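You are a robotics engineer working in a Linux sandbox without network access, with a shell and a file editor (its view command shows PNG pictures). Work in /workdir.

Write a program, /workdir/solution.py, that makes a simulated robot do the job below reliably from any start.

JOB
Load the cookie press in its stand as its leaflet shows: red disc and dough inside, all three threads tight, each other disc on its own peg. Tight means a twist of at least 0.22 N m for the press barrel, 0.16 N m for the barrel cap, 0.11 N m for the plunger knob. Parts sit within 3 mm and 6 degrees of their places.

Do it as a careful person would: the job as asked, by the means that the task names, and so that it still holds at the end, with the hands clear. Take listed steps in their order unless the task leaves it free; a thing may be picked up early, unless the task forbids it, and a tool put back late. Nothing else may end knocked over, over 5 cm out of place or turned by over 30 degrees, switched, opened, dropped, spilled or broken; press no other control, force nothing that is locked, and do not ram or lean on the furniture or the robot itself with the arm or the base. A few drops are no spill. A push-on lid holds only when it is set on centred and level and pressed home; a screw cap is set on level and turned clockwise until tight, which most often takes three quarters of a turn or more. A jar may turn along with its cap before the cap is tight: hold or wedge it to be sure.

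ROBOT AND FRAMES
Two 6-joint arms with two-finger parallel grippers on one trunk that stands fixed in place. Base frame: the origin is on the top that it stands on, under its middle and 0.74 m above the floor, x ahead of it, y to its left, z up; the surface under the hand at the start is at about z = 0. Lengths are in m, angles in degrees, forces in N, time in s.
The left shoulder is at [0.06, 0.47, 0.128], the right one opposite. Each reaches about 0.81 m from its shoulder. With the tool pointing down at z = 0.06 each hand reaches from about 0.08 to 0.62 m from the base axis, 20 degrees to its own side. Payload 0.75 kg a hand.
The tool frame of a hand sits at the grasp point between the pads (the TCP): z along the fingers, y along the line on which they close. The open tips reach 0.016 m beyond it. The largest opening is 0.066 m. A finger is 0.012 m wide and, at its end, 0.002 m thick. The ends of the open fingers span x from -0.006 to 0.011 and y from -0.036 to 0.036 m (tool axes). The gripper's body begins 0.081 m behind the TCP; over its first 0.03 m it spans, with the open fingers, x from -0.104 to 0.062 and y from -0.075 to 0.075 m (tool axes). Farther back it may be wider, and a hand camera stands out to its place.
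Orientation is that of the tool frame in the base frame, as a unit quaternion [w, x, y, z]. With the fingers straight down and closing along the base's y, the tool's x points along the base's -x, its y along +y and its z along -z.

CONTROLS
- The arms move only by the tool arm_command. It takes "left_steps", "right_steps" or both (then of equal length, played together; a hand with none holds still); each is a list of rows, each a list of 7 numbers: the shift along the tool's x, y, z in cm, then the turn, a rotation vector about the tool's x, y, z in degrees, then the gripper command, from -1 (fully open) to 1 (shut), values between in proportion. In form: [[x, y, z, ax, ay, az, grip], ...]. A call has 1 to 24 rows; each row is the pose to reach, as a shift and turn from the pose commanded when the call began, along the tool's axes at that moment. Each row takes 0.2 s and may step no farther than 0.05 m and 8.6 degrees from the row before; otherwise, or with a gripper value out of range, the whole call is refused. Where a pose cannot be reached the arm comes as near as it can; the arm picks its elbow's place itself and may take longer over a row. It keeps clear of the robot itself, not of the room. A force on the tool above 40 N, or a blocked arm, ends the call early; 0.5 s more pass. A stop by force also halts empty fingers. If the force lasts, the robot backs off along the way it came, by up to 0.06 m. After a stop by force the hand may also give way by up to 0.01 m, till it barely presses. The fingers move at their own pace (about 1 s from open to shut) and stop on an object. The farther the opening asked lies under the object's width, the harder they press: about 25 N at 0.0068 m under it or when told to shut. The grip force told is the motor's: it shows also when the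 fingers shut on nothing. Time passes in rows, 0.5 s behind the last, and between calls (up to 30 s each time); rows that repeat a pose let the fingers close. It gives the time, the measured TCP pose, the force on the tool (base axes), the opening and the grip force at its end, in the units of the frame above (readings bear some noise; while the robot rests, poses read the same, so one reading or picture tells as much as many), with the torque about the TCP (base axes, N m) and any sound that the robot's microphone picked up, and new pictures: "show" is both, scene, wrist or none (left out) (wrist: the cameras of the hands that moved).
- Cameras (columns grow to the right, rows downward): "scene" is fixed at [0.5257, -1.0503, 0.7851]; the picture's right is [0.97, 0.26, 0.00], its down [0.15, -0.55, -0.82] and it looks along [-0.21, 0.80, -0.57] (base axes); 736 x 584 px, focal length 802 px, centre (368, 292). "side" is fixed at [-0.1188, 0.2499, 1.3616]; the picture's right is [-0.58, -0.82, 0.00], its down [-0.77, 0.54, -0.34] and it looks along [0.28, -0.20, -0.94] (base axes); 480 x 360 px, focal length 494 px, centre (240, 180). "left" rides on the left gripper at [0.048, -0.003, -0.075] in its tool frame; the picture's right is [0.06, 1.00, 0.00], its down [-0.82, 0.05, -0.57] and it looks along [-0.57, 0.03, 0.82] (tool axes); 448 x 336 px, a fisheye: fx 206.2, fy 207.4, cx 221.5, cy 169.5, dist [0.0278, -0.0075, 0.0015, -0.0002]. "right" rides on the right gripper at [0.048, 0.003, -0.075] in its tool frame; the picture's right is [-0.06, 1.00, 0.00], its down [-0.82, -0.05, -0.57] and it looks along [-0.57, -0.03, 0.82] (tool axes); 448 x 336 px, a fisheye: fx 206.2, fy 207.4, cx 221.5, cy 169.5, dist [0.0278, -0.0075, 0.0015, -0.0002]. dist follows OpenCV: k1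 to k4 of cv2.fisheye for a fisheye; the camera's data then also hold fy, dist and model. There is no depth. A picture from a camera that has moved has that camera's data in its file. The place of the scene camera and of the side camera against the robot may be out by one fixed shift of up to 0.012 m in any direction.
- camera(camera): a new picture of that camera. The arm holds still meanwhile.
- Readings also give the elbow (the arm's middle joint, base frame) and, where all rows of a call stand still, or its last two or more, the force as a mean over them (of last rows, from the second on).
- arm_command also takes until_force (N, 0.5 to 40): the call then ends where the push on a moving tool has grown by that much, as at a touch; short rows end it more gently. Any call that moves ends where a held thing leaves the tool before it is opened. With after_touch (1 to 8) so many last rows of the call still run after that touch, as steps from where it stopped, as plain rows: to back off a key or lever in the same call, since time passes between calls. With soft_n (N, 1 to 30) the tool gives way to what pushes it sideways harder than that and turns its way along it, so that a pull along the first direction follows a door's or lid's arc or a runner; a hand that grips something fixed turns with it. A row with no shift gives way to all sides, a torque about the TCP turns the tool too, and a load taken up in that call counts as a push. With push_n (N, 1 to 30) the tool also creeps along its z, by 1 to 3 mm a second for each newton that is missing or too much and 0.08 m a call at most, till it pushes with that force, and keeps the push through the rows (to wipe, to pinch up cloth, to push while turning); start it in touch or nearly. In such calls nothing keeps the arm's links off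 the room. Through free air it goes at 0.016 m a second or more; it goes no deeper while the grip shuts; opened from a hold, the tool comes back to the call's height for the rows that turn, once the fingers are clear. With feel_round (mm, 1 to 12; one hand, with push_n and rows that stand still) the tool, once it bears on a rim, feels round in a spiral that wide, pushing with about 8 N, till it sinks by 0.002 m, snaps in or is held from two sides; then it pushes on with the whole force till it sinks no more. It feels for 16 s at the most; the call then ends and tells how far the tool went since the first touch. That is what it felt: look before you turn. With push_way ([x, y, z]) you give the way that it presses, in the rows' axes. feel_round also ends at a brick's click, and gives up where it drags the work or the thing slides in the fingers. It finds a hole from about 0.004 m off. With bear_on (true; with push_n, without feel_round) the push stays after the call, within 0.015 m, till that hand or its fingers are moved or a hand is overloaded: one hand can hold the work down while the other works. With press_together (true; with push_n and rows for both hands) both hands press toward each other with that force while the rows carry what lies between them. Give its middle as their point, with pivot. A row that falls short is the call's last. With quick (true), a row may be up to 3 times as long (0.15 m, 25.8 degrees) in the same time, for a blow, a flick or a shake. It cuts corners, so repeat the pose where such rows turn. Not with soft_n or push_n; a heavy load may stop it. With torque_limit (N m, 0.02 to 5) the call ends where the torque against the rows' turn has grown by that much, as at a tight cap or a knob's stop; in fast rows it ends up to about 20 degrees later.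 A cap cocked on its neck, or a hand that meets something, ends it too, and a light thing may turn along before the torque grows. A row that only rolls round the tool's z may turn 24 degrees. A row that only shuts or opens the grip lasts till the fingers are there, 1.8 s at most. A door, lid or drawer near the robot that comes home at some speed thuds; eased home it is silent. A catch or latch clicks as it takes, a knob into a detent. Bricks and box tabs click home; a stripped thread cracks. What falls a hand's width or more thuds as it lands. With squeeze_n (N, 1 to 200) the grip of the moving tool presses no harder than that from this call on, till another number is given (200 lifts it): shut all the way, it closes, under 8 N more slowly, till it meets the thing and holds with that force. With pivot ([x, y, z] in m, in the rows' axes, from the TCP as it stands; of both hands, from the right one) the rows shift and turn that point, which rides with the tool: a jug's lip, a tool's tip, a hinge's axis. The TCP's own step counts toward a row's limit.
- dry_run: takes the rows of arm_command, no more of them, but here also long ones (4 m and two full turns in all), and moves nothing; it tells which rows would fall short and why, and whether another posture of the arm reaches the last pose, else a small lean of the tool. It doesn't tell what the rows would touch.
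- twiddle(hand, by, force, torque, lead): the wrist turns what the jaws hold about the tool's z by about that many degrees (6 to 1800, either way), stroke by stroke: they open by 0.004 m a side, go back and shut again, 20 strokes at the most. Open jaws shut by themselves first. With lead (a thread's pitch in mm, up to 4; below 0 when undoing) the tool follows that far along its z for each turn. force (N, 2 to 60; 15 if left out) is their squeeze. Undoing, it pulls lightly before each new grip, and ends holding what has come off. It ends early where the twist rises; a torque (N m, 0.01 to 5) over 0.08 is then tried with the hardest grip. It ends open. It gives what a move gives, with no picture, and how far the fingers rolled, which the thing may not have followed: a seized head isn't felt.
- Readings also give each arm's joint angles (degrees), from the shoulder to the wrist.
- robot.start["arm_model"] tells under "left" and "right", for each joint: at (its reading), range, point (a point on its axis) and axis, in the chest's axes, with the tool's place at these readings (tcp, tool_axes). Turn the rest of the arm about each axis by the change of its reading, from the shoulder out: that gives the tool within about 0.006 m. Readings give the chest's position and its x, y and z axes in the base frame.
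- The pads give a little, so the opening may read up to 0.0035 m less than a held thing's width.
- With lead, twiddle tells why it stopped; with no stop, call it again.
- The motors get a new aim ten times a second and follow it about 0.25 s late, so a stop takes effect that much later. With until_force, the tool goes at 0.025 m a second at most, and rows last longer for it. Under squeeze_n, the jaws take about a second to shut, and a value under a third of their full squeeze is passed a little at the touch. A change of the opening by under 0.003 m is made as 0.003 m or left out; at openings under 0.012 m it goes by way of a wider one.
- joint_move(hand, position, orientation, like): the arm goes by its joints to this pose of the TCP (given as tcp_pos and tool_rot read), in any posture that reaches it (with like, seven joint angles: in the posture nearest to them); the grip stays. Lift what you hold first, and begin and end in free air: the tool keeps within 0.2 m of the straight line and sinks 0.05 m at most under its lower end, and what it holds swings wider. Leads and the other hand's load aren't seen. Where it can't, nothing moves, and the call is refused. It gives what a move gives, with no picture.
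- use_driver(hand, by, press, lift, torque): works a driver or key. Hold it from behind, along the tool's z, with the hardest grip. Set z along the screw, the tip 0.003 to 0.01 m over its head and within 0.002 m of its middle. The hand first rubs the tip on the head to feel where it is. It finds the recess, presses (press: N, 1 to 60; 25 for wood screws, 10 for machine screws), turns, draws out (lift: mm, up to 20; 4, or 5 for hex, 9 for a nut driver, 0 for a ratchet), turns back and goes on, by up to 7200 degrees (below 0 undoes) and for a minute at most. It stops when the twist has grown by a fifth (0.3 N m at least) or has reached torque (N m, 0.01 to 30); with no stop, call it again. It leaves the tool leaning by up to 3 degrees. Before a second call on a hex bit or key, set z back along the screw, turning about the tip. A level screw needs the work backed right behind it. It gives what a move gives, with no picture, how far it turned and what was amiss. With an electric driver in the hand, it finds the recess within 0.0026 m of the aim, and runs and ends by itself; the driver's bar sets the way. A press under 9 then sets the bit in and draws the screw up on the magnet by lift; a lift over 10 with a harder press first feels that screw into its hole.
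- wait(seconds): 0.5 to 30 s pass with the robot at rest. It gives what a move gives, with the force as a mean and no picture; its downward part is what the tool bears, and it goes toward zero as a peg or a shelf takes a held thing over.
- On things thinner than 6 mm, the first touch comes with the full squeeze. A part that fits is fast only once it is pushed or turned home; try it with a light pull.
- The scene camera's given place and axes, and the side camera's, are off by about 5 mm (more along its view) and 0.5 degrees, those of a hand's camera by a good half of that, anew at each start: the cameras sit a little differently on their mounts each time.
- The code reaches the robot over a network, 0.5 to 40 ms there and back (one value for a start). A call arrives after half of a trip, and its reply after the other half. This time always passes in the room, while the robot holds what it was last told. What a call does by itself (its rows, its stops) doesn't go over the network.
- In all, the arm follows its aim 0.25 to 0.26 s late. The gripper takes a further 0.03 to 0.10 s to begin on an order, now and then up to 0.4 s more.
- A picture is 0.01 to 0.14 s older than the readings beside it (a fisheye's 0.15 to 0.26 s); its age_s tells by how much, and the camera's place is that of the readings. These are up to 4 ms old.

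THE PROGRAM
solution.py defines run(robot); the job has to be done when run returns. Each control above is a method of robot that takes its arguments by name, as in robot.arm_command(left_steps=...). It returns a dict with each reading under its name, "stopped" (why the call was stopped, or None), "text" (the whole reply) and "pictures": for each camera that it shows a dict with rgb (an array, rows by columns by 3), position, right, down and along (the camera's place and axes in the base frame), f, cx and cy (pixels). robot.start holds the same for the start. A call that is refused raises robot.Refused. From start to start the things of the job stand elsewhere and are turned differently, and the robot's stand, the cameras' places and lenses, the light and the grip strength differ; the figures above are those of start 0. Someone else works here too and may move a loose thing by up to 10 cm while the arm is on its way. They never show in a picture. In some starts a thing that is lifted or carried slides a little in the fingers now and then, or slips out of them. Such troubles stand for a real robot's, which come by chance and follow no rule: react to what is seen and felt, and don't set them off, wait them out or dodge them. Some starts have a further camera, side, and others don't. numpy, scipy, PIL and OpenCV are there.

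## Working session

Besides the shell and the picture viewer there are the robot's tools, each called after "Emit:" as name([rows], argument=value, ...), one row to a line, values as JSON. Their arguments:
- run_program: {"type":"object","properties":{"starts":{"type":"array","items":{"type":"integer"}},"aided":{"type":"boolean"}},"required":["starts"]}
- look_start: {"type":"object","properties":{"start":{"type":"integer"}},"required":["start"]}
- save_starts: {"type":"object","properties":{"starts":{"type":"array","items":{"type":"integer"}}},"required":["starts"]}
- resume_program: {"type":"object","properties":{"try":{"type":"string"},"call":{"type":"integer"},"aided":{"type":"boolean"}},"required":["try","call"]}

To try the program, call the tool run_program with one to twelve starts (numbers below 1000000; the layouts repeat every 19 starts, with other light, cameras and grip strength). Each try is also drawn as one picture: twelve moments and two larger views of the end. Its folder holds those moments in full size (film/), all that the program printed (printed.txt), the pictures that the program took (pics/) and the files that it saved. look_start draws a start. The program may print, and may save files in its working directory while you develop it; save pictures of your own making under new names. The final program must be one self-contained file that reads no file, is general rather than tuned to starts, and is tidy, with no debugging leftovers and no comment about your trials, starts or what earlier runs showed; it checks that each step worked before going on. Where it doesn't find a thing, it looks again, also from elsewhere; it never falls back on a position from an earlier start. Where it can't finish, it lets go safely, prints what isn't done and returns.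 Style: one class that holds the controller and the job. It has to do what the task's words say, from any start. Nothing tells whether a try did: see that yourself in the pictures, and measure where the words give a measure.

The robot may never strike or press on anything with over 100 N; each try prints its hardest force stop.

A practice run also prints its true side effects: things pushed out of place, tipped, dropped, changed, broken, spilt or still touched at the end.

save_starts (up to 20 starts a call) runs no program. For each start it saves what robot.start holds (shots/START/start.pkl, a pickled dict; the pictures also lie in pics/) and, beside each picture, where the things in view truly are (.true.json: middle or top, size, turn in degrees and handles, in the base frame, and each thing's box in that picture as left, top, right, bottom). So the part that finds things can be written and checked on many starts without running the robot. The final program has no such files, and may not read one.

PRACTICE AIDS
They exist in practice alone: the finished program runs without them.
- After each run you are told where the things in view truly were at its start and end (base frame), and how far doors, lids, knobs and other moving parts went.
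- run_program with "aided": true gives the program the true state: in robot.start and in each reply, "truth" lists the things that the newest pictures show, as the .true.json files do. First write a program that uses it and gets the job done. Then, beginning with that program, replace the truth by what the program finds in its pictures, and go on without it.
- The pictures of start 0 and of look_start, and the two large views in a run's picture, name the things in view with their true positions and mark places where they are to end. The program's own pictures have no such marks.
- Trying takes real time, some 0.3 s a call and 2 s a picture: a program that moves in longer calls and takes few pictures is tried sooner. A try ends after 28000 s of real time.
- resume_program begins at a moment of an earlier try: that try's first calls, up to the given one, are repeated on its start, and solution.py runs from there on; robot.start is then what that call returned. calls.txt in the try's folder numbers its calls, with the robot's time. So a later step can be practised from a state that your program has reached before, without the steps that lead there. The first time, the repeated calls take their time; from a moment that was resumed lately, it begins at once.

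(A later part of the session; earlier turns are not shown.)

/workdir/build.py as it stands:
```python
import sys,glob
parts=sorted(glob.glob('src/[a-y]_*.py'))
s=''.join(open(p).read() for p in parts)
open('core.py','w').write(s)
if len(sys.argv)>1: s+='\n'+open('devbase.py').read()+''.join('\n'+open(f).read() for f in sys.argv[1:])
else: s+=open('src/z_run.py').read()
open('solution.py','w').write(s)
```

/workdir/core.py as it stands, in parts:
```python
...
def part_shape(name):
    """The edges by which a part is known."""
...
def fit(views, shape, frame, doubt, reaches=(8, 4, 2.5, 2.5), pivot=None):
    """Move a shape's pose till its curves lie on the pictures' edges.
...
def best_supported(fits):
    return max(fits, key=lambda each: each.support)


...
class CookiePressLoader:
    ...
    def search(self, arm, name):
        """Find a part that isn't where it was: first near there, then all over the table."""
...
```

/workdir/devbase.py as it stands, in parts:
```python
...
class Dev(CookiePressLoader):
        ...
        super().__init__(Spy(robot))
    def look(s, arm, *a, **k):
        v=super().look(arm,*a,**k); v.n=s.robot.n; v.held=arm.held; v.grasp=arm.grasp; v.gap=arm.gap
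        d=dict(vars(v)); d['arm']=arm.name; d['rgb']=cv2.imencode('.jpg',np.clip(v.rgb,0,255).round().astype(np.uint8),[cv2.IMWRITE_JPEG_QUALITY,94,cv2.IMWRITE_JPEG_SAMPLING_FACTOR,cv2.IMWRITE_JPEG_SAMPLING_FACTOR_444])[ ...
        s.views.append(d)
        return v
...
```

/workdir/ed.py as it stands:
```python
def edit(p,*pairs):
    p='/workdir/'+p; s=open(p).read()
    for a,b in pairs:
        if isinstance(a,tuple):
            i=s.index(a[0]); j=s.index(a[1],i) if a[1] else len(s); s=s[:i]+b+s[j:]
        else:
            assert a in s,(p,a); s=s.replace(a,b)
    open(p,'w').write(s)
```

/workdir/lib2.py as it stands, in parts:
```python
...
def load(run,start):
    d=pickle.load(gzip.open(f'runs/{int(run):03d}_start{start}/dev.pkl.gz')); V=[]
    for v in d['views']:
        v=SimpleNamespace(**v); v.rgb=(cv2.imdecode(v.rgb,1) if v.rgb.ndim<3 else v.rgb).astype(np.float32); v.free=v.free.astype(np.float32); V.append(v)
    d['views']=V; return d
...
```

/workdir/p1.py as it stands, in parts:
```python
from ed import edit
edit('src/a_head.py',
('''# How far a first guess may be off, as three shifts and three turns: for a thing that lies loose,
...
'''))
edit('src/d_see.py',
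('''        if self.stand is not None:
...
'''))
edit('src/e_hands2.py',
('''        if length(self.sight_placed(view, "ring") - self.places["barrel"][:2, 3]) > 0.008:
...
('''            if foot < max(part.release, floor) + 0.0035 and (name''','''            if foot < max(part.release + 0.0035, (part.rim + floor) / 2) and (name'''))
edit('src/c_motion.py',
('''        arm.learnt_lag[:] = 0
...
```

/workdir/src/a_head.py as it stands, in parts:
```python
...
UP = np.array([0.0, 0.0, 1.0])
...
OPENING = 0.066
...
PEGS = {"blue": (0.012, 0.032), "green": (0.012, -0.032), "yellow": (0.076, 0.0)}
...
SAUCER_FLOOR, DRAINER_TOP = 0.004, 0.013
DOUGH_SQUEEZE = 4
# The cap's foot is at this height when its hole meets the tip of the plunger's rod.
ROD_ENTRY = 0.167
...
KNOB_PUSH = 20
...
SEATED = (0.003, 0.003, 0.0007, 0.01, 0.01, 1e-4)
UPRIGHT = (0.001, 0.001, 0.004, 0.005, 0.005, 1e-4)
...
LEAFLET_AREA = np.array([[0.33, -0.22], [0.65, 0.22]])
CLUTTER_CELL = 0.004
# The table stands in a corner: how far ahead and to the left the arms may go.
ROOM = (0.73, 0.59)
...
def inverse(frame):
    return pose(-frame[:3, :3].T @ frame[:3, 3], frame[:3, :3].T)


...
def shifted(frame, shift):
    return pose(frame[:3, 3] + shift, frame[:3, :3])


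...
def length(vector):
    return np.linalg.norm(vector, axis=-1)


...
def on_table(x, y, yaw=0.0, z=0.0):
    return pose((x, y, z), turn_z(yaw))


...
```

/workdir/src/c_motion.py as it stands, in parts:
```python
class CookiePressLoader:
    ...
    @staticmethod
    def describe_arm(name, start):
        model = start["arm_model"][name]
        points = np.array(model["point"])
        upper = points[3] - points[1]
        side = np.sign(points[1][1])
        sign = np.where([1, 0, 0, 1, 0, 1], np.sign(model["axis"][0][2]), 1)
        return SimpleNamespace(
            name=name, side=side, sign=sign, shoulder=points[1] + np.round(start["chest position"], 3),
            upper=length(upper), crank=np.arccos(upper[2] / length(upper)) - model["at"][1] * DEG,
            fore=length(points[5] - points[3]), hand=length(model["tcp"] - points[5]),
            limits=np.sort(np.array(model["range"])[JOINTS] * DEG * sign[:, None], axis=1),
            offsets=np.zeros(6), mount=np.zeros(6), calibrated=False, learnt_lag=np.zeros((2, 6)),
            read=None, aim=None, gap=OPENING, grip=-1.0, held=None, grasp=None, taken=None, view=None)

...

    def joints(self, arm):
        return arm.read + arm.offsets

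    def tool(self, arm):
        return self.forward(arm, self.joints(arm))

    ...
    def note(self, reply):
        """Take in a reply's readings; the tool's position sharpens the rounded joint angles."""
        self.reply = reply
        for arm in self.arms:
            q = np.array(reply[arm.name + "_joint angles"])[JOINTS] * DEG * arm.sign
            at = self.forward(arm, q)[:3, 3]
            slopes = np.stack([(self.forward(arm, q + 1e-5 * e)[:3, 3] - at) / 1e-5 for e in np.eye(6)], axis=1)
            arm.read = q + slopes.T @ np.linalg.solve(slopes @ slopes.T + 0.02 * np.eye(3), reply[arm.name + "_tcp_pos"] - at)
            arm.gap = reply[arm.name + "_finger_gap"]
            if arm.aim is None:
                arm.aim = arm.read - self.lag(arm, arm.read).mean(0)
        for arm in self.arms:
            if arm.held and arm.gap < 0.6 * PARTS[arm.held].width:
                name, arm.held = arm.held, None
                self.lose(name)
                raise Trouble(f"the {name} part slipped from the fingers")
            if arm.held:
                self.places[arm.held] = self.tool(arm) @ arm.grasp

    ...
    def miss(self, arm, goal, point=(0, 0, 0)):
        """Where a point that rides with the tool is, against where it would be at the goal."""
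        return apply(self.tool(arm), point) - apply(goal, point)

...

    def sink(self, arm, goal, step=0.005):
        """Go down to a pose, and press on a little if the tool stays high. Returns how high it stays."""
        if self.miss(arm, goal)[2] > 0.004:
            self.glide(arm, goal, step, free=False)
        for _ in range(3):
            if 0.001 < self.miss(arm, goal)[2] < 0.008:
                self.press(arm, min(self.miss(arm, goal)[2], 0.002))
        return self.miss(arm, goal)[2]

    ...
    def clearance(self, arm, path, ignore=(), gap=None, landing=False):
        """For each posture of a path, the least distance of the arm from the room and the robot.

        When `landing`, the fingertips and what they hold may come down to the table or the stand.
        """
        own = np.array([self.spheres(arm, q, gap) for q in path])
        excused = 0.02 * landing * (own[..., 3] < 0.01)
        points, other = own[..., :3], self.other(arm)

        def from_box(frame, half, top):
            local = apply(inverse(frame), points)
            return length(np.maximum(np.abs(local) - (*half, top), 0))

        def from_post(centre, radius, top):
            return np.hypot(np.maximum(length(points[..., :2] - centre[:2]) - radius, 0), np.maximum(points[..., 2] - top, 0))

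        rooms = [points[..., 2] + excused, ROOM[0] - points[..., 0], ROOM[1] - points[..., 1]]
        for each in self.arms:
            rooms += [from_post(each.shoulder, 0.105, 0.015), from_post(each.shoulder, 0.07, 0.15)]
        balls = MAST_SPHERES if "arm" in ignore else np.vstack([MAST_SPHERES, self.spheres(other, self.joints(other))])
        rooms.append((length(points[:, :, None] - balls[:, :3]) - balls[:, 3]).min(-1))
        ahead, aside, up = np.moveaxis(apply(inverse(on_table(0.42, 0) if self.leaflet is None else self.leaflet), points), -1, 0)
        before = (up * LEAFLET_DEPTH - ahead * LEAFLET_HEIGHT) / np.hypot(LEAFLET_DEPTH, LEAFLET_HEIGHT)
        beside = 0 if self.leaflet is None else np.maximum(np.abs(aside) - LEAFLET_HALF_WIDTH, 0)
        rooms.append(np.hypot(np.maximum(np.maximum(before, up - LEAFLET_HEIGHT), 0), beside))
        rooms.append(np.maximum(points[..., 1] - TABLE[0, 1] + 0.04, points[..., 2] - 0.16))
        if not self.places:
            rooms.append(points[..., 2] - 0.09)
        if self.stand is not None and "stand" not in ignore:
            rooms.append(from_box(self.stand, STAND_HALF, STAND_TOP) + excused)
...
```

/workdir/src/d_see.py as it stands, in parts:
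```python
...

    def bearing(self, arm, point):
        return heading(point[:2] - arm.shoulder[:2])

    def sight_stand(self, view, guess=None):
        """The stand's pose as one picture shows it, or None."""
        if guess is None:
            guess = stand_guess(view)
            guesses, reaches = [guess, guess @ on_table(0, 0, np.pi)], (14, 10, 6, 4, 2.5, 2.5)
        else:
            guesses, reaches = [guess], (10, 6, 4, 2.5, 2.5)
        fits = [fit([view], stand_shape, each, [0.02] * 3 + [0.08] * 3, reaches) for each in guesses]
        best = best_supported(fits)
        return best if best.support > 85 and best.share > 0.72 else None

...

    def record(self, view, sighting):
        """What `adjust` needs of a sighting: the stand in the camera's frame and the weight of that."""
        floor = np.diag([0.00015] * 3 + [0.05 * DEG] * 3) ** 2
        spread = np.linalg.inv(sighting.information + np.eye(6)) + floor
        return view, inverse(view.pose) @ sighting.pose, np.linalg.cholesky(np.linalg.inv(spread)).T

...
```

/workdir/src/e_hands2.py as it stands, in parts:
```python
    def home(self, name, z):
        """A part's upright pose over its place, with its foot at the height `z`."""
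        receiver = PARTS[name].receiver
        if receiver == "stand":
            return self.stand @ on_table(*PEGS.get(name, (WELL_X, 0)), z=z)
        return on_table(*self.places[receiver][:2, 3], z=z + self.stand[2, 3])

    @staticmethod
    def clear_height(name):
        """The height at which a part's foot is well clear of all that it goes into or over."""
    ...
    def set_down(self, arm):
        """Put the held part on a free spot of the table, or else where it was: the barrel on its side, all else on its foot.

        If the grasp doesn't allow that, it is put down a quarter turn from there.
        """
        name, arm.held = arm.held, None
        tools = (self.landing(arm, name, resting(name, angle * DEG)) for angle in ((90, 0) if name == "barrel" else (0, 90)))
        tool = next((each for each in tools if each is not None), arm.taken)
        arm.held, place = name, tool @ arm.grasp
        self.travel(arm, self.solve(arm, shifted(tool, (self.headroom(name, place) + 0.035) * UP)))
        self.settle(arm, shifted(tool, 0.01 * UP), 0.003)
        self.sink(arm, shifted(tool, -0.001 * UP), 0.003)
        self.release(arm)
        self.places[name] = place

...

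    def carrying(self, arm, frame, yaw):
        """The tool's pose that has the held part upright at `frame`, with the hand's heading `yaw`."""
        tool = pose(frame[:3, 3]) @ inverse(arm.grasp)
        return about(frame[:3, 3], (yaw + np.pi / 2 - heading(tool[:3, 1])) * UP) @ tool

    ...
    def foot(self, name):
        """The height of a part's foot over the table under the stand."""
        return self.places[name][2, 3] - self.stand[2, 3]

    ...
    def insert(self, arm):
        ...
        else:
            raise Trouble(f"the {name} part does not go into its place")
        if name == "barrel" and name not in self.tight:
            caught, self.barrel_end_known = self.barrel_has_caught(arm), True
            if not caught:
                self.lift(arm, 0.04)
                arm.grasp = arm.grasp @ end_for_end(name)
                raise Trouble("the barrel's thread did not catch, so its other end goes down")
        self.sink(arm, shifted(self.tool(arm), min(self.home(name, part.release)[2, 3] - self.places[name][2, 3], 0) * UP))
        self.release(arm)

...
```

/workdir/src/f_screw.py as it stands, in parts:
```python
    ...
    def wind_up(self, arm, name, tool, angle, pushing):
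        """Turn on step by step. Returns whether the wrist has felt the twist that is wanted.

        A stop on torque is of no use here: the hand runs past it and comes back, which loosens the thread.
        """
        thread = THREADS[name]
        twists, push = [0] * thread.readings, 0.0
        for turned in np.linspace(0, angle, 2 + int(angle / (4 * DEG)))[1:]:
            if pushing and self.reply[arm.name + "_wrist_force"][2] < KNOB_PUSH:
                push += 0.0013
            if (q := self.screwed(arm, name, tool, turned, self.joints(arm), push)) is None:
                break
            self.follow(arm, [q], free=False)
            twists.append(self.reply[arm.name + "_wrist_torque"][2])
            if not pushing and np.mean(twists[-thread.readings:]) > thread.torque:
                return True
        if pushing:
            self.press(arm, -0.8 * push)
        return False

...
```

View /workdir/v/a.png

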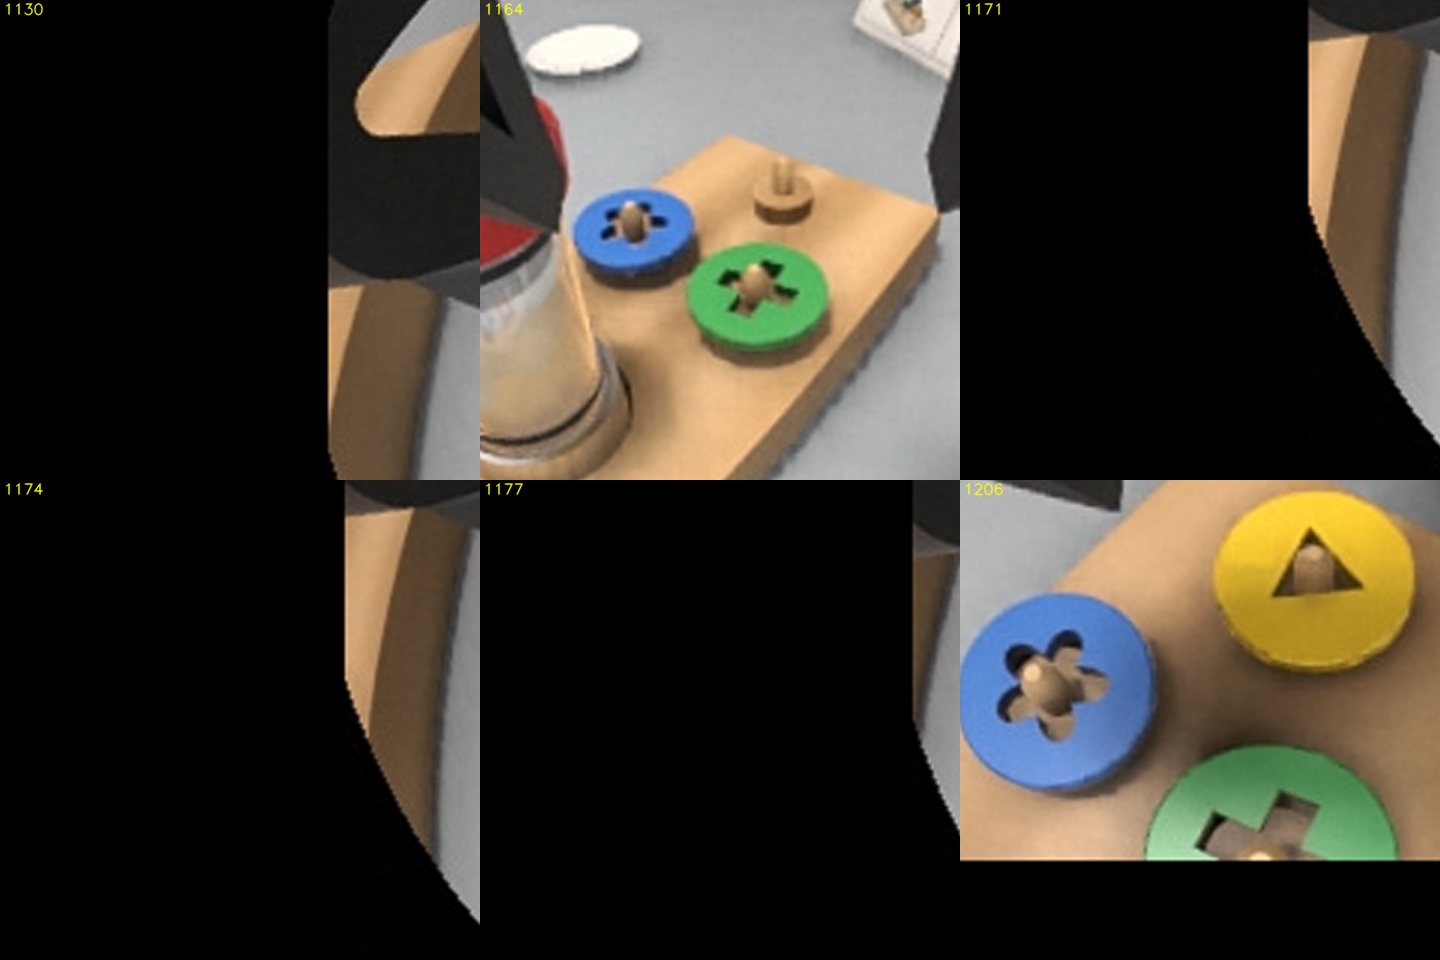

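```bash
cd /workdir && for s in 110 122 123 124 125 126 127 128 129 130 131 132; do grep "^  TRUTH" runs/090_start$s/log.txt | tail -1 | sed 's/ t0 y[-0-9]*//g' | cut -c1-330; done; cat x2.py | head -150
```

```text
  TRUTH ring [ 1. -1.] z22 | red [2. 0.] z25 | barrel [ 1. -1.] z31 | dough [1. 1.] z31 | plunger [ 2. -1.] z91 | cap [ 1. -1.] z119 | knob [ 2. -1.] z169 | blue [-1.  1.] z38 | green [2. 0.] z38 | yellow [-0.  0.] z38
  TRUTH ring [0.9 0.7] z22 | red [0.9 0.7] z25 | barrel [0.9 0.7] z31 | dough [-1.1  1.6] z31 | plunger [0.9 1.7] z91 | cap [0.9 0.7] z119 | knob [0.9 1.7] z169 | blue [-0.1  0.4] z38 | green [0.  2.4] z38 | yellow [2.  0.7] z38
  TRUTH ring [-0.2 -0.9] z22 | red [-0.2 -0.9] z25 | barrel [-0.2 -0.9] z31 | dough [-2.3  0.9] z31 | plunger [ 0.8 -0.9] z91 | cap [-0.2 -0.9] z119 | knob [ 0.8 -0.9] z169 | blue [ 0.3 -0.8] z38 | green [-1.2  0.8] z38 | yellow [ 1.3 -0.3] z38
  TRUTH ring [ 1.  -1.5] z22 | red [ 2.  -1.5] z25 | barrel [ 1.  -1.5] z31 | dough [ 2.9 -0.4] z31 | plunger [ 1.  -1.5] z91 | cap [ 1.  -1.5] z119 | knob [ 1.  -1.5] z169 | blue [-0.7  0.6] z38 | green [-0.3  0.6] z38 | yellow [-0.9 -0.1] z38
  TRUTH ring [-0.   0.8] z22 | red [-0.   0.8] z25 | barrel [-0.   0.8] z31 | dough [1.  0.8] z31 | plunger [-1.  -0.2] z91 | cap [-0.   0.8] z119 | knob [-1.  -0.2] z169 | blue [ 1.5 -0.8] z38 | green [-0.5  1.2] z38 | yellow [1.  0.3] z38
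  TRUTH ring [0.4 0.3] z22 | red [ 0.  -1.1] z25 | barrel [0.4 0.3] z31 | dough [2.6 0.4] z31 | plunger [1.3 0.7] z91 | cap [0.4 0.3] z119 | knob [1.3 0.7] z169 | blue [-0.8 -0.6] z38 | green [-2.1 -0.3] z38 | yellow [-0.2 -2.6] z38
  TRUTH ring [0.4 0.4] z22 | red [ 0.3 -0.6] z25 | barrel [0.4 0.4] z31 | dough [-0.3  2.5] z31 | plunger [0.4 0.4] z91 | cap [0.4 0.4] z119 | knob [0.4 0.4] z169 | blue [ 0.5 -0.4] z38 | green [ 1.6 -0.2] z38 | yellow [-1.3 -0.4] z38
  TRUTH ring [ 0.  -0.2] z22 | red [-0.4 -1.1] z25 | barrel [ 0.  -0.2] z31 | dough [ 2.3 -0.2] z31 | plunger [ 0.  -0.2] z91 | cap [ 0.  -0.2] z119 | knob [ 0.  -0.2] z169 | blue [-1.1 -0.6] z38 | green [-0.1  1.7] z38 | yellow [-1.8 -0.6] z38
  TRUTH ring [ 0.  -1.2] z22 | red [ 1.  -0.2] z25 t180 y46 | barrel [ 0.  -1.2] z31 | dough [ 2.  -3.2] z31 | plunger [ 1.  -2.2] z91 | cap [ 0.  -1.2] z119 | knob [ 1.  -2.2] z169 | blue [-1.6  1.2] z38 | green [0.6 0.2] z38 | yellow [-1.  -0.7] z38
  TRUTH ring [-0.9  0.2] z22 | red [-0.9  0.2] z25 | barrel [-0.9  0.2] z31 | dough [-1.8 -1.6] z31 | plunger [-1.8  0.7] z91 | cap [-0.9  0.2] z119 | knob [-1.8  0.7] z169 | blue [0.2 2.1] z38 | green [1.7 0.8] z38 | yellow [1.8 2.1] z38
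  TRUTH ring [-1.  0.] z22 | red [-1.  0.] z25 | barrel [-1.  0.] z31 | dough [-2.  2.] z31 | plunger [-2. -1.] z91 | cap [-1.  0.] z119 | knob [-2. -1.] z169 | blue [-1. -1.] z38 | green [-2.  1.] z38 | yellow [ 0. -1.] z38
  TRUTH ring [-0.2  0.2] z22 | red [-0.3  1.2] z25 | barrel [-0.2  0.2] z31 | dough [-2.  -1.9] z31 | plunger [-0.1 -0.8] z91 | cap [-0.2  0.2] z119 | knob [-0.1 -0.8] z169 | blue [-0.1 -1.1] z38 | green [ 0.3 -0.2] z38 | yellow [-1.8  0.2] z38

_fit=fit; FITLOG=[]
def fit(views,shape,frame,doubt,*a,**k):
    r=_fit(views,shape,frame,doubt,*a,**k); FITLOG.append(r); return r
_match=closest_match; MATCH=[]
def closest_match(*a):
    MATCH.append(_match(*a)); return MATCH[-1]
def lastfits(n=2): return ' '.join(f'{r.share:.2f}/{r.visible:.0f}' for r in FITLOG[-n:])
class Job(Dev):
    def rel(s,name):
        t,st=s.true(name),s.true('stand')
        if not t or not st: return None
        F=on_table(*st['centre'][:2],st['yaw']*DEG); p=apply(inverse(F),t['centre'])[:2]-PEGS.get(name,(WELL_X,0))
        return f"{name} {(p*1000).round(1)} z{t['foot_top_z'][0]*1000:.0f} t{t['tilt']} y{t['yaw']:.0f}"
    def report(s,*names):
        s.robot.camera(camera='scene'); print('  TRUTH',' | '.join(str(s.rel(n)) for n in names or s.placed))
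    def err(s,name,F):
        t,st=s.true(name),s.true('stand')
        if not t or F is None: return None
        return ((middle(name,F)-t['centre'])*1000).round(1)
    def sight(s,view,name,doubt):
        r=super().sight(view,name,doubt); s.views[-1]['tag']=name; s.views[-1]['seen']=r
        print(f'   [{s.robot.n}] sight',name,lastfits(),'err',s.err(name,r),'tilt',None if r is None else round(tilt(r)/DEG,1)); return r
    def sight_held(s,arm):
        g=arm.grasp; r=super().sight_held(arm); n=arm.held; s.views[-1]['tag']='held'; s.views[-1]['seen']=s.places[n]; t=s.true(n)
        print(f'   [{s.robot.n}] held',n,lastfits(),'change',((apply(arm.grasp,PARTS[n].grip*UP)-apply(g,PARTS[n].grip*UP))*1000).round(1),round(length(arm.grasp[:3,2]-g[:3,2])/DEG,1),'err',s.err(n,s.places[n]),'foot',round(s.places[n][2,3]*1000,1),'tilt',round(tilt(s.places[n])/DEG,1),t and t['tilt'],'F',s.reply[arm.name+'_wrist_force']); return r
    def track_stand(s,view):
        r=super().track_stand(view); st=s.true('stand')
        print(f'   [{s.robot.n}] stand',r,lastfits(2),'err',((s.stand[:3,3]-[*st['centre'][:2],0])*1000).round(1),round(wrapped(heading(s.stand[:,0])-st['yaw']*DEG)/DEG,1)); return r
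    def choose_grasp(s,name,frame,homeward=True):
        p=super().choose_grasp(name,frame,homeward)
        if sys._getframe(1).f_code.co_name=='take': print(' plan',name,round(p.cost,2),*(() if np.isinf(p.cost) else (p.arm.name,'lean',round(np.arctan2(-p.grasp[0,2],-p.grasp[2,2])/DEG))))
        return p
    def choose_screwing(s,name):
        p=super().choose_screwing(name); print(' plan screw',name,round(p.cost,2),p.arm.name,'lean',round(180-tilt(s.forward(p.arm,p.q))/DEG),'stroke',round(p.stroke/DEG),'holder',(p.hold.q/DEG).round(),'lean',round(180-tilt(p.hold.tool)/DEG)); return p
    def stroke(s,arm,holder,name,tool,angle,winding):
        t=s.turns[name]; r=super().stroke(arm,holder,name,tool,angle,winding); x=s.robot.log[-3][3]; print(f'   [{s.robot.n}] stroke',round((s.turns[name]-t)*360),r,'wind',winding,'Fz',x[arm.name+'_wrist_force'][2],'Mz',x[arm.name+'_wrist_torque'][2],'gf',x[arm.name+'_gripper_force'],x[holder.name+'_gripper_force'],'hold',(s.miss(holder,s.hold)*1e3).round(),end=''); s.report(name,THREADS[name].base); return r
    def wind_up(s,arm,name,*p):
        k=len(s.robot.log); r=super().wind_up(arm,name,*p); L=[x[3] for x in s.robot.log[k:]]
        print('   wind',name,r,'M',[round(100*x[arm.name+'_wrist_torque'][2]) for x in L],'H',[round(-100*x[s.other(arm).name+'_wrist_torque'][2]) for x in L[-5:]],'F',[round(x[arm.name+'_wrist_force'][2]) for x in L[::3]]); return r
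    def survey(s,*a):
        r=super().survey(*a); print(' survey',' '.join(f'{n}:{length(s.err(n,F)):.0f}' for n,F in s.places.items() if s.true(n))); return r
    def put(c,n):
        super().put(n); c.report(); c.checkpoint(n)
    def screw(c,n):
        super().screw(n); c.report(); c.checkpoint(n+'_tight')
    def sight_rod(s,arm):
        b=s.places['plunger'][:3,3].copy(); r=super().sight_rod(arm); print(f'   [{s.robot.n}] rod',lastfits(1),((r-b)*1e3).round(1),'err',s.err('plunger',s.places['plunger'])); return r
    def stand_has_moved(s,arm):
        r=super().stand_has_moved(arm); print(f'   [{s.robot.n}] moved?',r,lastfits(1),((best_supported(FITLOG[-2:]).pose-s.stand)[:3,3]*1e3).round(1)); return r
    def barrel_has_caught(s,arm):
        r=super().barrel_has_caught(arm); print(f'   [{s.robot.n}] caught?',r,lastfits(3),[float(round((f.pose[2,3]-s.stand[2,3])*1e3,1)) for f in FITLOG[-3:]],s.rel('barrel')); return r
    def shows_seated(s,v,name):
        F=s.places[name]; r=super().shows_seated(v,name); x=''; s.views[-1]['tag']=name; s.views[-1]['seen']=s.places[name]
        if name in('red','dough'): x=s.rel(name)
        else: x=' '.join(f"{f.share:.2f}/{f.visible:.0f}{((f.pose-F)[:3,3]*1e3).round(1)}t{tilt(f.pose)/DEG:.1f}" for f in (max(FITLOG[-4-6*(name=='barrel'):][:2],key=lambda e:e.support),max(FITLOG[-2-6*(name=='barrel'):],key=lambda e:e.support)))
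        print(f'   [{s.robot.n}] seated?',name,r,x); return r
    def inspect(s,name,guess):
        k=len(s.views); r=super().inspect(name,guess); t=s.true(name)
        for v in s.views[k:]: v['tag']=name; v['kind']='near'; v['seen']=MATCH[-1][0]
        print(f'   [{s.robot.n}] INSPECT',name,r,round(MATCH[-1][1],2),'views',len(s.views)-k,'guess err',s.err(name,guess),'err',s.err(name,MATCH[-1][0]),'tilt',round(tilt(MATCH[-1][0])/DEG),t and t['tilt']); return r
    def set_down(s,arm):
        n=arm.held; super().set_down(arm); s.robot.camera(camera='scene'); t=s.true(n); print(f'   [{s.robot.n}] SET DOWN',n,'tilt',round(tilt(s.places[n])/DEG),t and t['tilt'],'err',s.err(n,s.places[n]))
    def grasp(s,arm,name,tool,low):
        r=super().grasp(arm,name,tool,low); print(f'   [{s.robot.n}] grasp',name,r,'gap',round(arm.gap*1e3,1)); return r
    def search_stand(s,arm):
        print(f'   [{s.robot.n}] search_stand'); super().search_stand(arm); print('   found',lastfits(2))
    def load_press(c):
        if not c.arms[1].calibrated: c.attempt(c.calibrate); c.checkpoint('cal')
        if not c.places: c.attempt(c.take_stock); c.checkpoint('survey')
        for _ in range(20):
            if c.steps_left(): c.attempt(c.advance)
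def drive(c):
    t0=time.time(); out=sys.stdout; sys.stdout=open('log.txt','w',buffering=1)
    try: c.work(); c.report()
    except Exception: traceback.print_exc(file=sys.stdout,chain=False); c.checkpoint('fail')
    sys.stdout.close(); sys.stdout=out; c.dump(); L=open('log.txt').read().split('\n')
    print('\n'.join([l[:150] for l in L if l.startswith(('Trying','Giving','Not done','The cookie','Trace'))][:12]+[l[:400] for l in L[-2:-1]]))
    print('real',round(time.time()-t0),'calls',c.robot.n,'t',c.reply['t'])
```

```bash
cd /workdir && cat > t96.py <<'E'
import sys,re
from lib2 import *
run=sys.argv[1]; R=[]
for p in sorted(glob.glob(f'runs/{int(run):03d}_start*')):
    s=int(p.split('start')[1]); d=load(run,s); L=open(p+'/log.txt').read().split('\n')
    fin=[l for l in L if l.startswith('  TRUTH')][-1]
    for name in PEGS:
        m=re.search(name+r' \[([^\]]*)\]',fin); tr=np.array(m.group(1).split(),float)
        v=[v for v in d['views'] if getattr(v,'tag',None)==name][-1]
        F=v.stand@on_table(*PEGS[name],z=0.038)
        out=[]
        for doubt in (UPRIGHT,SEATED):
            f=best_supported(fit([v],part_shape(name),F,doubt,r) for r in((5,2.5,2.5),(14,8,4,2.5,2.5)))
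            out.append((inverse(F)@f.pose)[:3,3]*1e3)
        H=[v for v in d['views'] if getattr(v,'tag',None)=='held' and v.held==name][-2:]
        h=[(inverse(x.stand@on_table(*PEGS[name],z=0.038))@x.seen)[:3,3]*1e3 for x in H]
        print(s,name,tr,'up',out[0].round(1),'seat',out[1].round(1),'held',h[-1].round(1)); R.append(np.r_[tr,out[0],out[1],h[-1]])
R=np.array(R)
print('truth rms',R[:,:2].std(0),'up-truth',(R[:,2:4]-R[:,:2]).std(0),'seat-truth',(R[:,5:7]-R[:,:2]).std(0),'held-truth',(R[:,8:10]-R[:,:2]).std(0))
print(np.sort(length(R[:,5:7])).round(1))
E
python3 t96.py 90
```

```text
110 blue [-1.  1.] up [-0.3  0.  -0.5] seat [-0.2 -0.  -0.4] held [-0.1 -0.1  5.4]
110 green [2. 0.] up [-0.6 -0.4 -1.3] seat [-0.2 -0.5 -0.9] held [ 0.7 -0.2  3.4]
110 yellow [-0.  0.] up [ 0.1 -0.1 -0.7] seat [ 0.1 -0.1 -0.6] held [-0.1 -0.   4.9]
122 blue [-0.1  0.4] up [-0.1  0.8 -0.5] seat [ 0.1  1.  -0.3] held [0.7 0.2 6.1]
122 green [0.  2.4] up [-0.7  0.4 -2.3] seat [-0.1  1.4 -1.2] held [0.1 0.7 4.5]
122 yellow [2.  0.7] up [ 0.6 -0.2 -1.4] seat [ 0.8  0.2 -0.9] held [0.6 0.4 4.7]
123 blue [ 0.3 -0.8] up [-0.2  1.  -0.4] seat [-0.3  1.1 -0.4] held [0.  0.1 3.9]
123 green [-1.2  0.8] up [-0.9  0.7 -1.2] seat [-0.7  0.6 -0.9] held [-0.4 -0.3  5.8]
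123 yellow [ 1.3 -0.3] up [-0.7  0.3 -0.5] seat [-0.7  0.3 -0.6] held [0.  0.  5.2]
124 blue [-0.7  0.6] up [-2.4 -0.4 -1.5] seat [-2.3 -0.5 -1.2] held [-0.5 -0.1  5. ]
124 green [-0.3  0.6] up [-2.4 -0.6 -1.4] seat [-2.4 -0.8 -1. ] held [ 0.  -0.4  4.6]
124 yellow [-0.9 -0.1] up [ 0.3  0.6 -0. ] seat [ 0.2  0.6 -0.1] held [0.2 0.2 5.7]
125 blue [ 1.5 -0.8] up [-0.   1.  -1.1] seat [ 0.4  0.7 -0.6] held [ 1.  -0.4  5.2]
125 green [-0.5  1.2] up [-1.8  0.9 -1.4] seat [-1.7  0.9 -1.1] held [-0.8  0.4  4.6]
125 yellow [1.  0.3] up [-0.1  0.9 -1. ] seat [ 0.1  0.8 -0.8] held [-0.1  0.7  3.6]
126 blue [-0.8 -0.6] up [ 0.2 -0.2  0.2] seat [ 0.2 -0.4  0. ] held [-0.4  0.7  4.2]
126 green [-2.1 -0.3] up [-1.6 -2.7 -1.2] seat [-1.6 -2.4 -0.9] held [-1.3  0.3  4.1]
126 yellow [-0.2 -2.6] up [ 0.8 -2.4  0.6] seat [ 1.  -3.1 -0. ] held [ 0.2 -1.7  5.8]
127 blue [ 0.5 -0.4] up [ 1.6  1.8 -1. ] seat [ 1.7  2.1 -1. ] held [ 0.  -0.4  3.3]
127 green [ 1.6 -0.2] up [ 2.7  1.2 -0.9] seat [ 2.9  1.3 -0.9] held [ 1.2 -0.4  5.1]
127 yellow [-1.3 -0.4] up [ 0.5  1.  -0.6] seat [ 0.3  0.9 -0.4] held [-1.   0.1  4. ]
128 blue [-1.1 -0.6] up [-1.7  1.4 -1.1] seat [-2.2  1.8 -1.1] held [ 0.1 -0.9  5.2]
128 green [-0.1  1.7] up [-0.   1.2 -1.6] seat [ 0.3  1.  -1.1] held [ 0.1 -0.2  5.4]
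128 yellow [-1.8 -0.6] up [-1.1  0.8 -0.6] seat [-1.3  0.9 -0.7] held [-0.4  0.4  4.7]
129 blue [-1.6  1.2] up [-0.9  0.2 -0.1] seat [-1.   0.3 -0.2] held [-0.   0.4  4.6]
129 green [0.6 0.2] up [-0.6  1.2 -0.7] seat [-0.5  1.2 -0.6] held [0.5 1.2 5.4]
129 yellow [-1.  -0.7] up [ 0.1 -0.5  0.3] seat [-0.1 -0.4  0.1] held [ 0.9 -1.   3.8]
130 blue [0.2 2.1] up [ 0.   0.9 -0.5] seat [-0.1  0.9 -0.2] held [-0.5 -0.2  4.3]
130 green [1.7 0.8] up [ 1.9  1.2 -0.2] seat [ 2.2  1.3 -0.5] held [0.7 0.2 4.5]
130 yellow [1.8 2.1] up [ 1.7  0.7 -0.6] seat [ 1.7  0.7 -0.6] held [-0.7  0.1  4.7]
131 blue [-1. -1.] up [-0.7  0.4 -0.3] seat [-0.7  0.4 -0.3] held [ 0.4 -0.9  5.5]
131 green [-2.  1.] up [-0.6  1.  -1.4] seat [-0.4  0.8 -1.1] held [-0.2  0.   5.7]
131 yellow [ 0. -1.] up [-0.2 -0.  -0.6] seat [-0.1 -0.1 -0.5] held [ 0.1 -0.   4.8]
132 blue [-0.1 -1.1] up [-2.2  0.1 -1.5] seat [-1.9 -0.1 -1. ] held [ 0.1 -0.9  4.9]
132 green [ 0.3 -0.2] up [-2.1  0.4 -1.9] seat [-1.9  0.3 -1.5] held [-0.2 -0.2  4. ]
132 yellow [-1.8  0.2] up [-2.9  0.9 -0.6] seat [-3.1  1.  -0.7] held [-0.2 -0.3  4.4]
truth rms [1.17 1.02] up-truth [1.19 1.13] seat-truth [1.15 1.12] held-truth [1.  0.9]
[0.1 0.2 0.2 0.4 0.4 0.6 0.7 0.8 0.8 0.8 0.8 0.8 0.9 0.9 0.9 1.  1.  1.1 1.1 1.1 1.3 1.4 1.6 1.9 1.9 2.  2.  2.4 2.5 2.6 2.7 2.9 2.9 3.2 3.2 3.3]
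```

```bash
cd /workdir && cat > t97.py <<'E'
import gzip,pickle,sys,glob,numpy as np,re
from core import *
np.set_printoptions(suppress=True, linewidth=200, precision=1)
run=sys.argv[1]
for p in sorted(glob.glob(f'runs/{run}_start*')):
    d=pickle.load(gzip.open(p+'/dev.pkl.gz')); L=open(p+'/log.txt').read().split('\n')
    fin=[l for l in L if l.startswith('  TRUTH')][-1]
    for name in sys.argv[2].split(','):
        H=[v for v in d['views'] if v.get('tag')=='held' and v['held']==name]
        if not H: continue
        v=H[-1]; a=v['arm']; out=[]; p0=None
        for n,c,k,o in d['log']:
            if n<v['n']-1 or c=='camera': continue
            P=np.array(o[a+'_tcp_pos'])*1e3; p0=P if p0 is None else p0
            out.append(f"{(v['stand'][:3,:3].T@(P-p0))} F{o[a+'_wrist_force'][2]:.0f}")
            if c=='arm_command' and k[a+'_steps'][-1][6]<1: break
        t=v['truth'][dict(blue='blue disc',green='green disc',yellow='yellow disc',ring='nose ring')[name]]
        print(p[-3:],name,re.search(name+r' (\[[^\]]*\])',fin).group(1),'seen',round((v['seen'][2,3]-v['stand'][2,3])*1e3,1),'true',t['foot_top_z'][0],t['tilt'],' | '.join(out))
E
python3 t97.py 090 blue,green,yellow
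```

```text
110 blue [-1.  1.] seen 43.4 true 0.042 1 [0. 0. 0.] F2 | [ 0.2 -0.5 -4. ] F0 | [ 0.1 -0.5 -4.3] F7 | [-0.2 -0.3 -4.4] F7 | [-0.3 -0.1 -4.8] F9 | [-0.3  0.6 -8.3] F1
110 green [2. 0.] seen 41.4 true 0.039 3 [0. 0. 0.] F0 | [ 0.   0.1 -0.9] F1 | [-0.3  0.4 -1.7] F8 | [-0.4  0.4 -1.8] F10 | [ 0.2 -0.  -5.9] F0
110 yellow [-0.  0.] seen 42.9 true 0.042 2 [0. 0. 0.] F1 | [ 0.7 -0.  -4.3] F5 | [ 1.  -0.4 -7.1] F-0
122 blue [-0.1  0.4] seen 44.1 true 0.043 0 [0. 0. 0.] F0 | [-0.6 -0.7 -5.3] F6 | [ 0.5 -0.9 -6.1] F1
122 green [0.  2.4] seen 42.5 true 0.042 1 [0. 0. 0.] F1 | [ 0.4  0.  -3.9] F1 | [ 0.4  0.5 -6.1] F-0
122 yellow [2.  0.7] seen 42.7 true 0.042 2 [0. 0. 0.] F1 | [ 0.3  0.2 -3.8] F1 | [ 0.6  0.7 -5.1] F1
123 blue [ 0.3 -0.8] seen 41.9 true 0.04 2 [0. 0. 0.] F1 | [ 0.1 -0.3 -1.7] F1 | [-0.1 -0.1 -2.4] F5 | [-0.4  0.2 -2.6] F10 | [-0.2 -1.1 -5.6] F1
123 green [-1.2  0.8] seen 43.8 true 0.041 3 [0. 0. 0.] F1 | [-0.6  0.5 -3.9] F6 | [-0.6  0.5 -4.4] F5 | [-0.6  0.6 -4.6] F12 | [-0.7  0.5 -4.6] F14 | [ -0.1   1.  -10.5] F2
123 yellow [ 1.3 -0.3] seen 43.2 true 0.042 1 [0. 0. 0.] F1 | [ 0.4 -0.1 -4. ] F2 | [ 0.4 -0.1 -4.1] F8 | [ 0.4  0.  -4.1] F8 | [-0.   0.2 -4.2] F11 | [ 0.4 -0.5 -7.5] F1
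124 blue [-0.7  0.6] seen 43.0 true 0.04 2 [0. 0. 0.] F1 | [-0.6  0.1 -3.4] F8 | [-0.7  0.2 -3.5] F8 | [-0.7  0.2 -4.1] F13 | [-0.7  0.1 -4.1] F-1
124 green [-0.3  0.6] seen 42.6 true 0.041 1 [0. 0. 0.] F0 | [ 0.2  0.1 -3.6] F2 | [ 0.9 -0.1 -5. ] F1
124 yellow [-0.9 -0.1] seen 43.7 true 0.043 0 [0. 0. 0.] F1 | [ 0.3  0.1 -5.5] F8 | [ 0.3  0.1 -5.4] F1
125 blue [ 1.5 -0.8] seen 43.2 true 0.041 2 [0. 0. 0.] F1 | [ 0.2  0.2 -3.6] F5 | [ 0.1  0.2 -3.7] F12 | [-0.   0.2 -3.7] F10 | [-0.   0.3 -3.7] F13 | [  1.   -0.1 -10.4] F5
125 green [-0.5  1.2] seen 42.6 true 0.04 2 [0. 0. 0.] F1 | [-0.3 -0.  -3.6] F6 | [-0.4 -0.  -3.8] F6 | [-0.5 -0.3 -6.8] F1
125 yellow [1.  0.3] seen 41.6 true 0.041 1 [0. 0. 0.] F1 | [ 0.3  0.  -0.7] F-0 | [ 0.7 -0.2 -2.6] F1 | [ 0.8 -0.7 -4.3] F0
126 blue [-0.8 -0.6] seen 42.2 true 0.04 1 [0. 0. 0.] F1 | [-0.  -0.4 -3. ] F12 | [-0.  -0.4 -3. ] F14 | [ 0.  -0.4 -3.1] F15 | [ 0.  -0.4 -3.1] F15 | [-0.1  0.5 -7.8] F1
126 green [-2.1 -0.3] seen 42.1 true 0.041 1 [0. 0. 0.] F0 | [-0.  -0.6 -2.7] F0 | [ 0.  -0.4 -3.1] F7 | [-0.  -0.4 -3. ] F0
126 yellow [-0.2 -2.6] seen 43.8 true 0.043 0 [0. 0. 0.] F1 | [-0.1 -0.2 -5.1] F8 | [ 0.1 -0.3 -7.4] F0
127 blue [ 0.5 -0.4] seen 41.3 true 0.039 3 [0. 0. 0.] F1 | [ 0.5 -0.1 -1.2] F0 | [ 0.5 -0.1 -1.6] F4 | [ 0.8  0.6 -2.1] F8 | [ 0.5 -0.2 -4.8] F1
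127 green [ 1.6 -0.2] seen 43.1 true 0.041 3 [0. 0. 0.] F0 | [-0.1  0.5 -3.7] F4 | [ 0.   0.7 -4.2] F10 | [-0.8  0.4 -7.3] F1
127 yellow [-1.3 -0.4] seen 42.0 true 0.041 1 [0. 0. 0.] F1 | [-0.1 -0.2 -1.1] F1 | [ 0.2  0.3 -3.5] F5 | [ 0.  0. -4.] F1
128 blue [-1.1 -0.6] seen 43.2 true 0.04 2 [0. 0. 0.] F1 | [ 0.3 -0.  -3.2] F8 | [ 0.1  0.4 -3.2] F11 | [ 0.   0.5 -3.2] F13 | [-0.3  0.8 -3.2] F18 | [-0.7  0.7 -3.1] F0
128 green [-0.1  1.7] seen 43.4 true 0.04 4 [0. 0. 0.] F1 | [ 0.9 -0.3 -3.9] F7 | [ 0.7 -0.1 -4. ] F7 | [ 0.  -0.2 -4.8] F8 | [ 0.3 -0.5 -4.8] F-0
128 yellow [-1.8 -0.6] seen 42.7 true 0.041 2 [0. 0. 0.] F1 | [-0.5 -0.1 -3.8] F7 | [-0.5 -0.1 -4.2] F0
129 blue [-1.6  1.2] seen 42.6 true 0.041 2 [0. 0. 0.] F1 | [-0.2  0.2 -3.5] F6 | [-0.2  0.2 -3.5] F7 | [-0.7  0.1 -3.7] F8 | [-0.2 -0.2 -7. ] F1
129 green [0.6 0.2] seen 43.4 true 0.041 3 [0. 0. 0.] F1 | [-0.2  0.3 -4. ] F7 | [-0.4  0.4 -4.6] F10 | [ 0.5  0.3 -6.8] F2
129 yellow [-1.  -0.7] seen 41.8 true 0.041 0 [0. 0. 0.] F1 | [-0.1 -0.  -2. ] F1 | [-0.4  0.2 -3.4] F6 | [-0.6  0.1 -3.9] F2
130 blue [0.2 2.1] seen 42.3 true 0.04 2 [0. 0. 0.] F0 | [ 0.4  0.5 -2.3] F6 | [ 0.5  0.6 -2.6] F14 | [ 0.8  0.7 -2.8] F15 | [ 0.8  0.7 -2.8] F18 | [ -0.5  -0.4 -10.2] F1
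130 green [1.7 0.8] seen 42.5 true 0.039 3 [0. 0. 0.] F1 | [ 0.3  0.6 -2.6] F8 | [ 0.3  0.9 -3. ] F9 | [ 0.5  0.8 -3. ] F15 | [ 0.4  0.9 -3. ] F18 | [  0.2   0.6 -10.2] F3
130 yellow [1.8 2.1] seen 42.7 true 0.041 1 [0. 0. 0.] F1 | [ 0.6  0.6 -3.1] F8 | [ 0.7  0.7 -3.2] F13 | [ 0.8  0.8 -3.2] F14 | [ 1.   1.  -3.2] F15 | [-0.8 -0.4 -8.9] F1
131 blue [-1. -1.] seen 43.5 true 0.041 2 [0. 0. 0.] F0 | [ 0.1  0.  -3.9] F7 | [-0.2  0.1 -3.9] F7 | [-1.   0.5 -3.7] F9 | [-1.1  0.5 -3.8] F12 | [ -0.    0.2 -10. ] F2
131 green [-2.  1.] seen 43.7 true 0.042 1 [0. 0. 0.] F0 | [-0.8 -0.1 -4.3] F8 | [-0.8 -0.1 -4.3] F10 | [-0.9 -0.1 -4.4] F11 | [-0.9 -0.1 -4.4] F14 | [-1.2 -0.9 -9.9] F0
131 yellow [ 0. -1.] seen 42.8 true 0.042 0 [0. 0. 0.] F0 | [-0.2  0.1 -3.8] F8 | [-0.2 -0.  -6. ] F1
132 blue [-0.1 -1.1] seen 42.9 true 0.04 3 [0. 0. 0.] F1 | [-0.3 -0.1 -3.4] F7 | [-0.8  0.1 -3.7] F7 | [-0.8  0.1 -3.8] F13 | [-0.8  0.1 -3.8] F13 | [  0.6  -0.4 -10.6] F0
132 green [ 0.3 -0.2] seen 42.0 true 0.04 2 [0. 0. 0.] F0 | [-0.1 -0.1 -3. ] F6 | [ 0.4 -0.5 -5.2] F0
132 yellow [-1.8  0.2] seen 42.4 true 0.041 1 [0. 0. 0.] F0 | [-1.2  0.2 -3.3] F5 | [-1.2  0.2 -3.4] F5 | [-1.2  0.2 -3.5] F8 | [-0.2  0.1 -7.9] F0
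```

```bash
cd /workdir && python3 - <<'E'
from ed import edit
edit('src/a_head.py',
 ('''DOUGH_SQUEEZE = 4
''','''# Forces in N: the grip that doesn't dent the dough, and the push at which a part is taken to bear.
DOUGH_SQUEEZE, LIGHT_TOUCH = 4, 4.5
'''))
edit('src/b_vision2.py' if 'def describe_arm' in open('src/b_vision2.py').read() else 'src/c_motion.py',
 ('''read=None, aim=None, gap=OPENING, grip=-1.0,''','''read=None, aim=None, gap=OPENING, push=0.0, twist=0.0, grip=-1.0,'''))
edit('src/c_motion.py',
 ('''            arm.gap = reply[arm.name + "_finger_gap"]
''','''            arm.gap = reply[arm.name + "_finger_gap"]
            arm.push, arm.twist = reply[arm.name + "_wrist_force"][2], reply[arm.name + "_wrist_torque"][2]
'''),
 ('''    def sink(self, arm, goal, step=0.005):
        """Go down to a pose, and press on a little if the tool stays high. Returns how high it stays."""''',
  '''    def sink(self, arm, goal, step=0.005, push=np.inf):
        """Go down to a pose, and press on a little if the tool stays high and feels less than `push`. Returns how high it stays."""'''),
 ('''            if 0.001 < self.miss(arm, goal)[2] < 0.008:''','''            if 0.001 < self.miss(arm, goal)[2] < 0.008 and arm.push < push:'''),
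 ('''        When `landing`, the fingertips and what they hold may come down to the table or the stand.
''','''        When `landing`, the fingertips and what they hold may come down to the table or the stand.
        Till the leaflet has been seen, the whole back of the table counts as taken up by it.
'''),
 ('''on_table(0.42, 0) if self.leaflet is None else self.leaflet), points), -1, 0)''','''leaflet), points), -1, 0)'''),
 ('''        ahead, aside, up = np.moveaxis(''','''        leaflet = on_table(TABLE_BACK, 0) if self.leaflet is None else self.leaflet
        ahead, aside, up = np.moveaxis('''))
edit('src/a_head.py',
 ('''CLUTTER_CELL = 0.004
''','''TABLE_BACK = 0.42
CLUTTER_CELL = 0.004
'''))
edit('src/e_hands2.py',
 ('''self.sink(arm, shifted(tool, -0.001 * UP), 0.003)''','''self.sink(arm, shifted(tool, -0.001 * UP), 0.003, LIGHT_TOUCH)'''),
 ('''        self.sink(arm, shifted(self.tool(arm), min(self.home(name, part.release)[2, 3] - self.places[name][2, 3], 0) * UP))
''','''        rest = max(self.foot(name) - part.release, 0)
        self.sink(arm, shifted(self.tool(arm), -rest * UP), push=LIGHT_TOUCH)
'''))
edit('src/f_screw.py',
 ('''self.reply[arm.name + "_wrist_force"][2] < KNOB_PUSH''','''arm.push < KNOB_PUSH'''),
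 ('''twists.append(self.reply[arm.name + "_wrist_torque"][2])''','''twists.append(arm.twist)'''))
E
grep -n "self.reply" src/*; python3 build.py; python3 - <<'E'
import ast,re
s=open('/workdir/solution.py').read(); t=ast.parse(s)
names=set()
for n in ast.walk(t):
    if isinstance(n,(ast.FunctionDef,ast.ClassDef)): names.add(n.name)
for n in t.body:
    if isinstance(n,ast.Assign):
        for x in n.targets:
            for y in ast.walk(x):
                if isinstance(y,ast.Name): names.add(y.id)
    if isinstance(n,(ast.Import,ast.ImportFrom)):
        for a in n.names: names.add(a.asname or a.name)
print([n for n in names if len(re.findall(r'\b'+n+r'\b',s))<2])
# unused args / locals
for f in ast.walk(t):
    if isinstance(f,ast.FunctionDef):
        loads={n.id for n in ast.walk(f) if isinstance(n,ast.Name) and isinstance(n.ctx,ast.Load)}
        st={n.id for n in ast.walk(f) if isinstance(n,ast.Name) and isinstance(n.ctx,ast.Store)}|{a.arg for a in f.args.args}
        u=st-loads-{'_'}
        if u: print(f.name,u)
print(max(map(len,s.split('\n'))),len(s.split('\n')))
E
grep -n -i "start\|trial\|debug\|truth\|earlier\|print(" solution.py | grep -v "start, end\|(start\|start @\|start =\|start +\|- start" | head -30
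```

```text
src/c_motion.py:9:        self.reply = None
src/c_motion.py:101:        self.reply = reply
['__init__']
leaflet_shape {'eye'}
likely_poses {'score'}
joints {'self'}
bearing {'self'}
sight_stand {'self'}
record {'self'}
carrying {'self'}
145 2068
660:        self.arms = [self.describe_arm(name, robot.start) for name in ("left", "right")]
662:        self.note(robot.start)
679:    def describe_arm(name, start):
680:        model = start["arm_model"][name]
986:        ends = np.minimum(self.clearance(arm, [start, goal]) - 0.004, margin)
1093:        result = least_squares(errors, start, x_scale=np.minimum(spread, 0.01), max_nfev=12)
2036:                print(f"Trying again: {trouble}.")
2059:            print(f"Giving up: {trouble}.")
2063:        print(f"Not done: {', '.join(undone)}." if undone else "The cookie press is loaded.")
```

```bash
cd /workdir && python3 - <<'E'
from ed import edit
edit('src/c_motion.py',('''        self.reply = None
''',''),('''        self.reply = reply
''',''),('''    def joints(self, arm):''','''    @staticmethod
    def joints(arm):'''))
edit('src/d_see.py',('''    def bearing(self, arm, point):''','''    @staticmethod
    def bearing(arm, point):'''),('''    def sight_stand(self, view, guess=None):''','''    @staticmethod
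    def sight_stand(view, guess=None):'''),('''    def record(self, view, sighting):''','''    @staticmethod
    def record(view, sighting):'''))
edit('src/e_hands2.py',('''    def carrying(self, arm, frame, yaw):''','''    @staticmethod
    def carrying(arm, frame, yaw):'''))
edit('devbase.py',('''    def look(s, arm, *a, **k):''','''    def note(s,reply):
        s.reply=reply; super().note(reply)
    def look(s, arm, *a, **k):'''))
E
python3 build.py && awk 'length>135{print NR": "length}' solution.py; time python3 t59.py "range(0,19,3)" "[0]" 2>&1 | tail -12; python3 build.py; tail -5 solution.py
```

```text
993: 136
1110: 136
1690: 138
1949: 145
0 0 well [ 0.27 -0.08] 6s
3 0 well [0.31 0.05] 6s
6 0 well [ 0.26 -0.08] 7s
9 0 well [ 0.31 -0.02] 5s
12 0 well [ 0.31 -0.11] 5s
15 0 well [ 0.21 -0.  ] 7s
18 0 well [0.26 0.1 ] 6s
        print(f"Not done: {', '.join(undone)}." if undone else "The cookie press is loaded.")


def run(robot):
    CookiePressLoader(robot).work()
real	0m42.904s
user	0m41.702s
sys	0m0.230s
```

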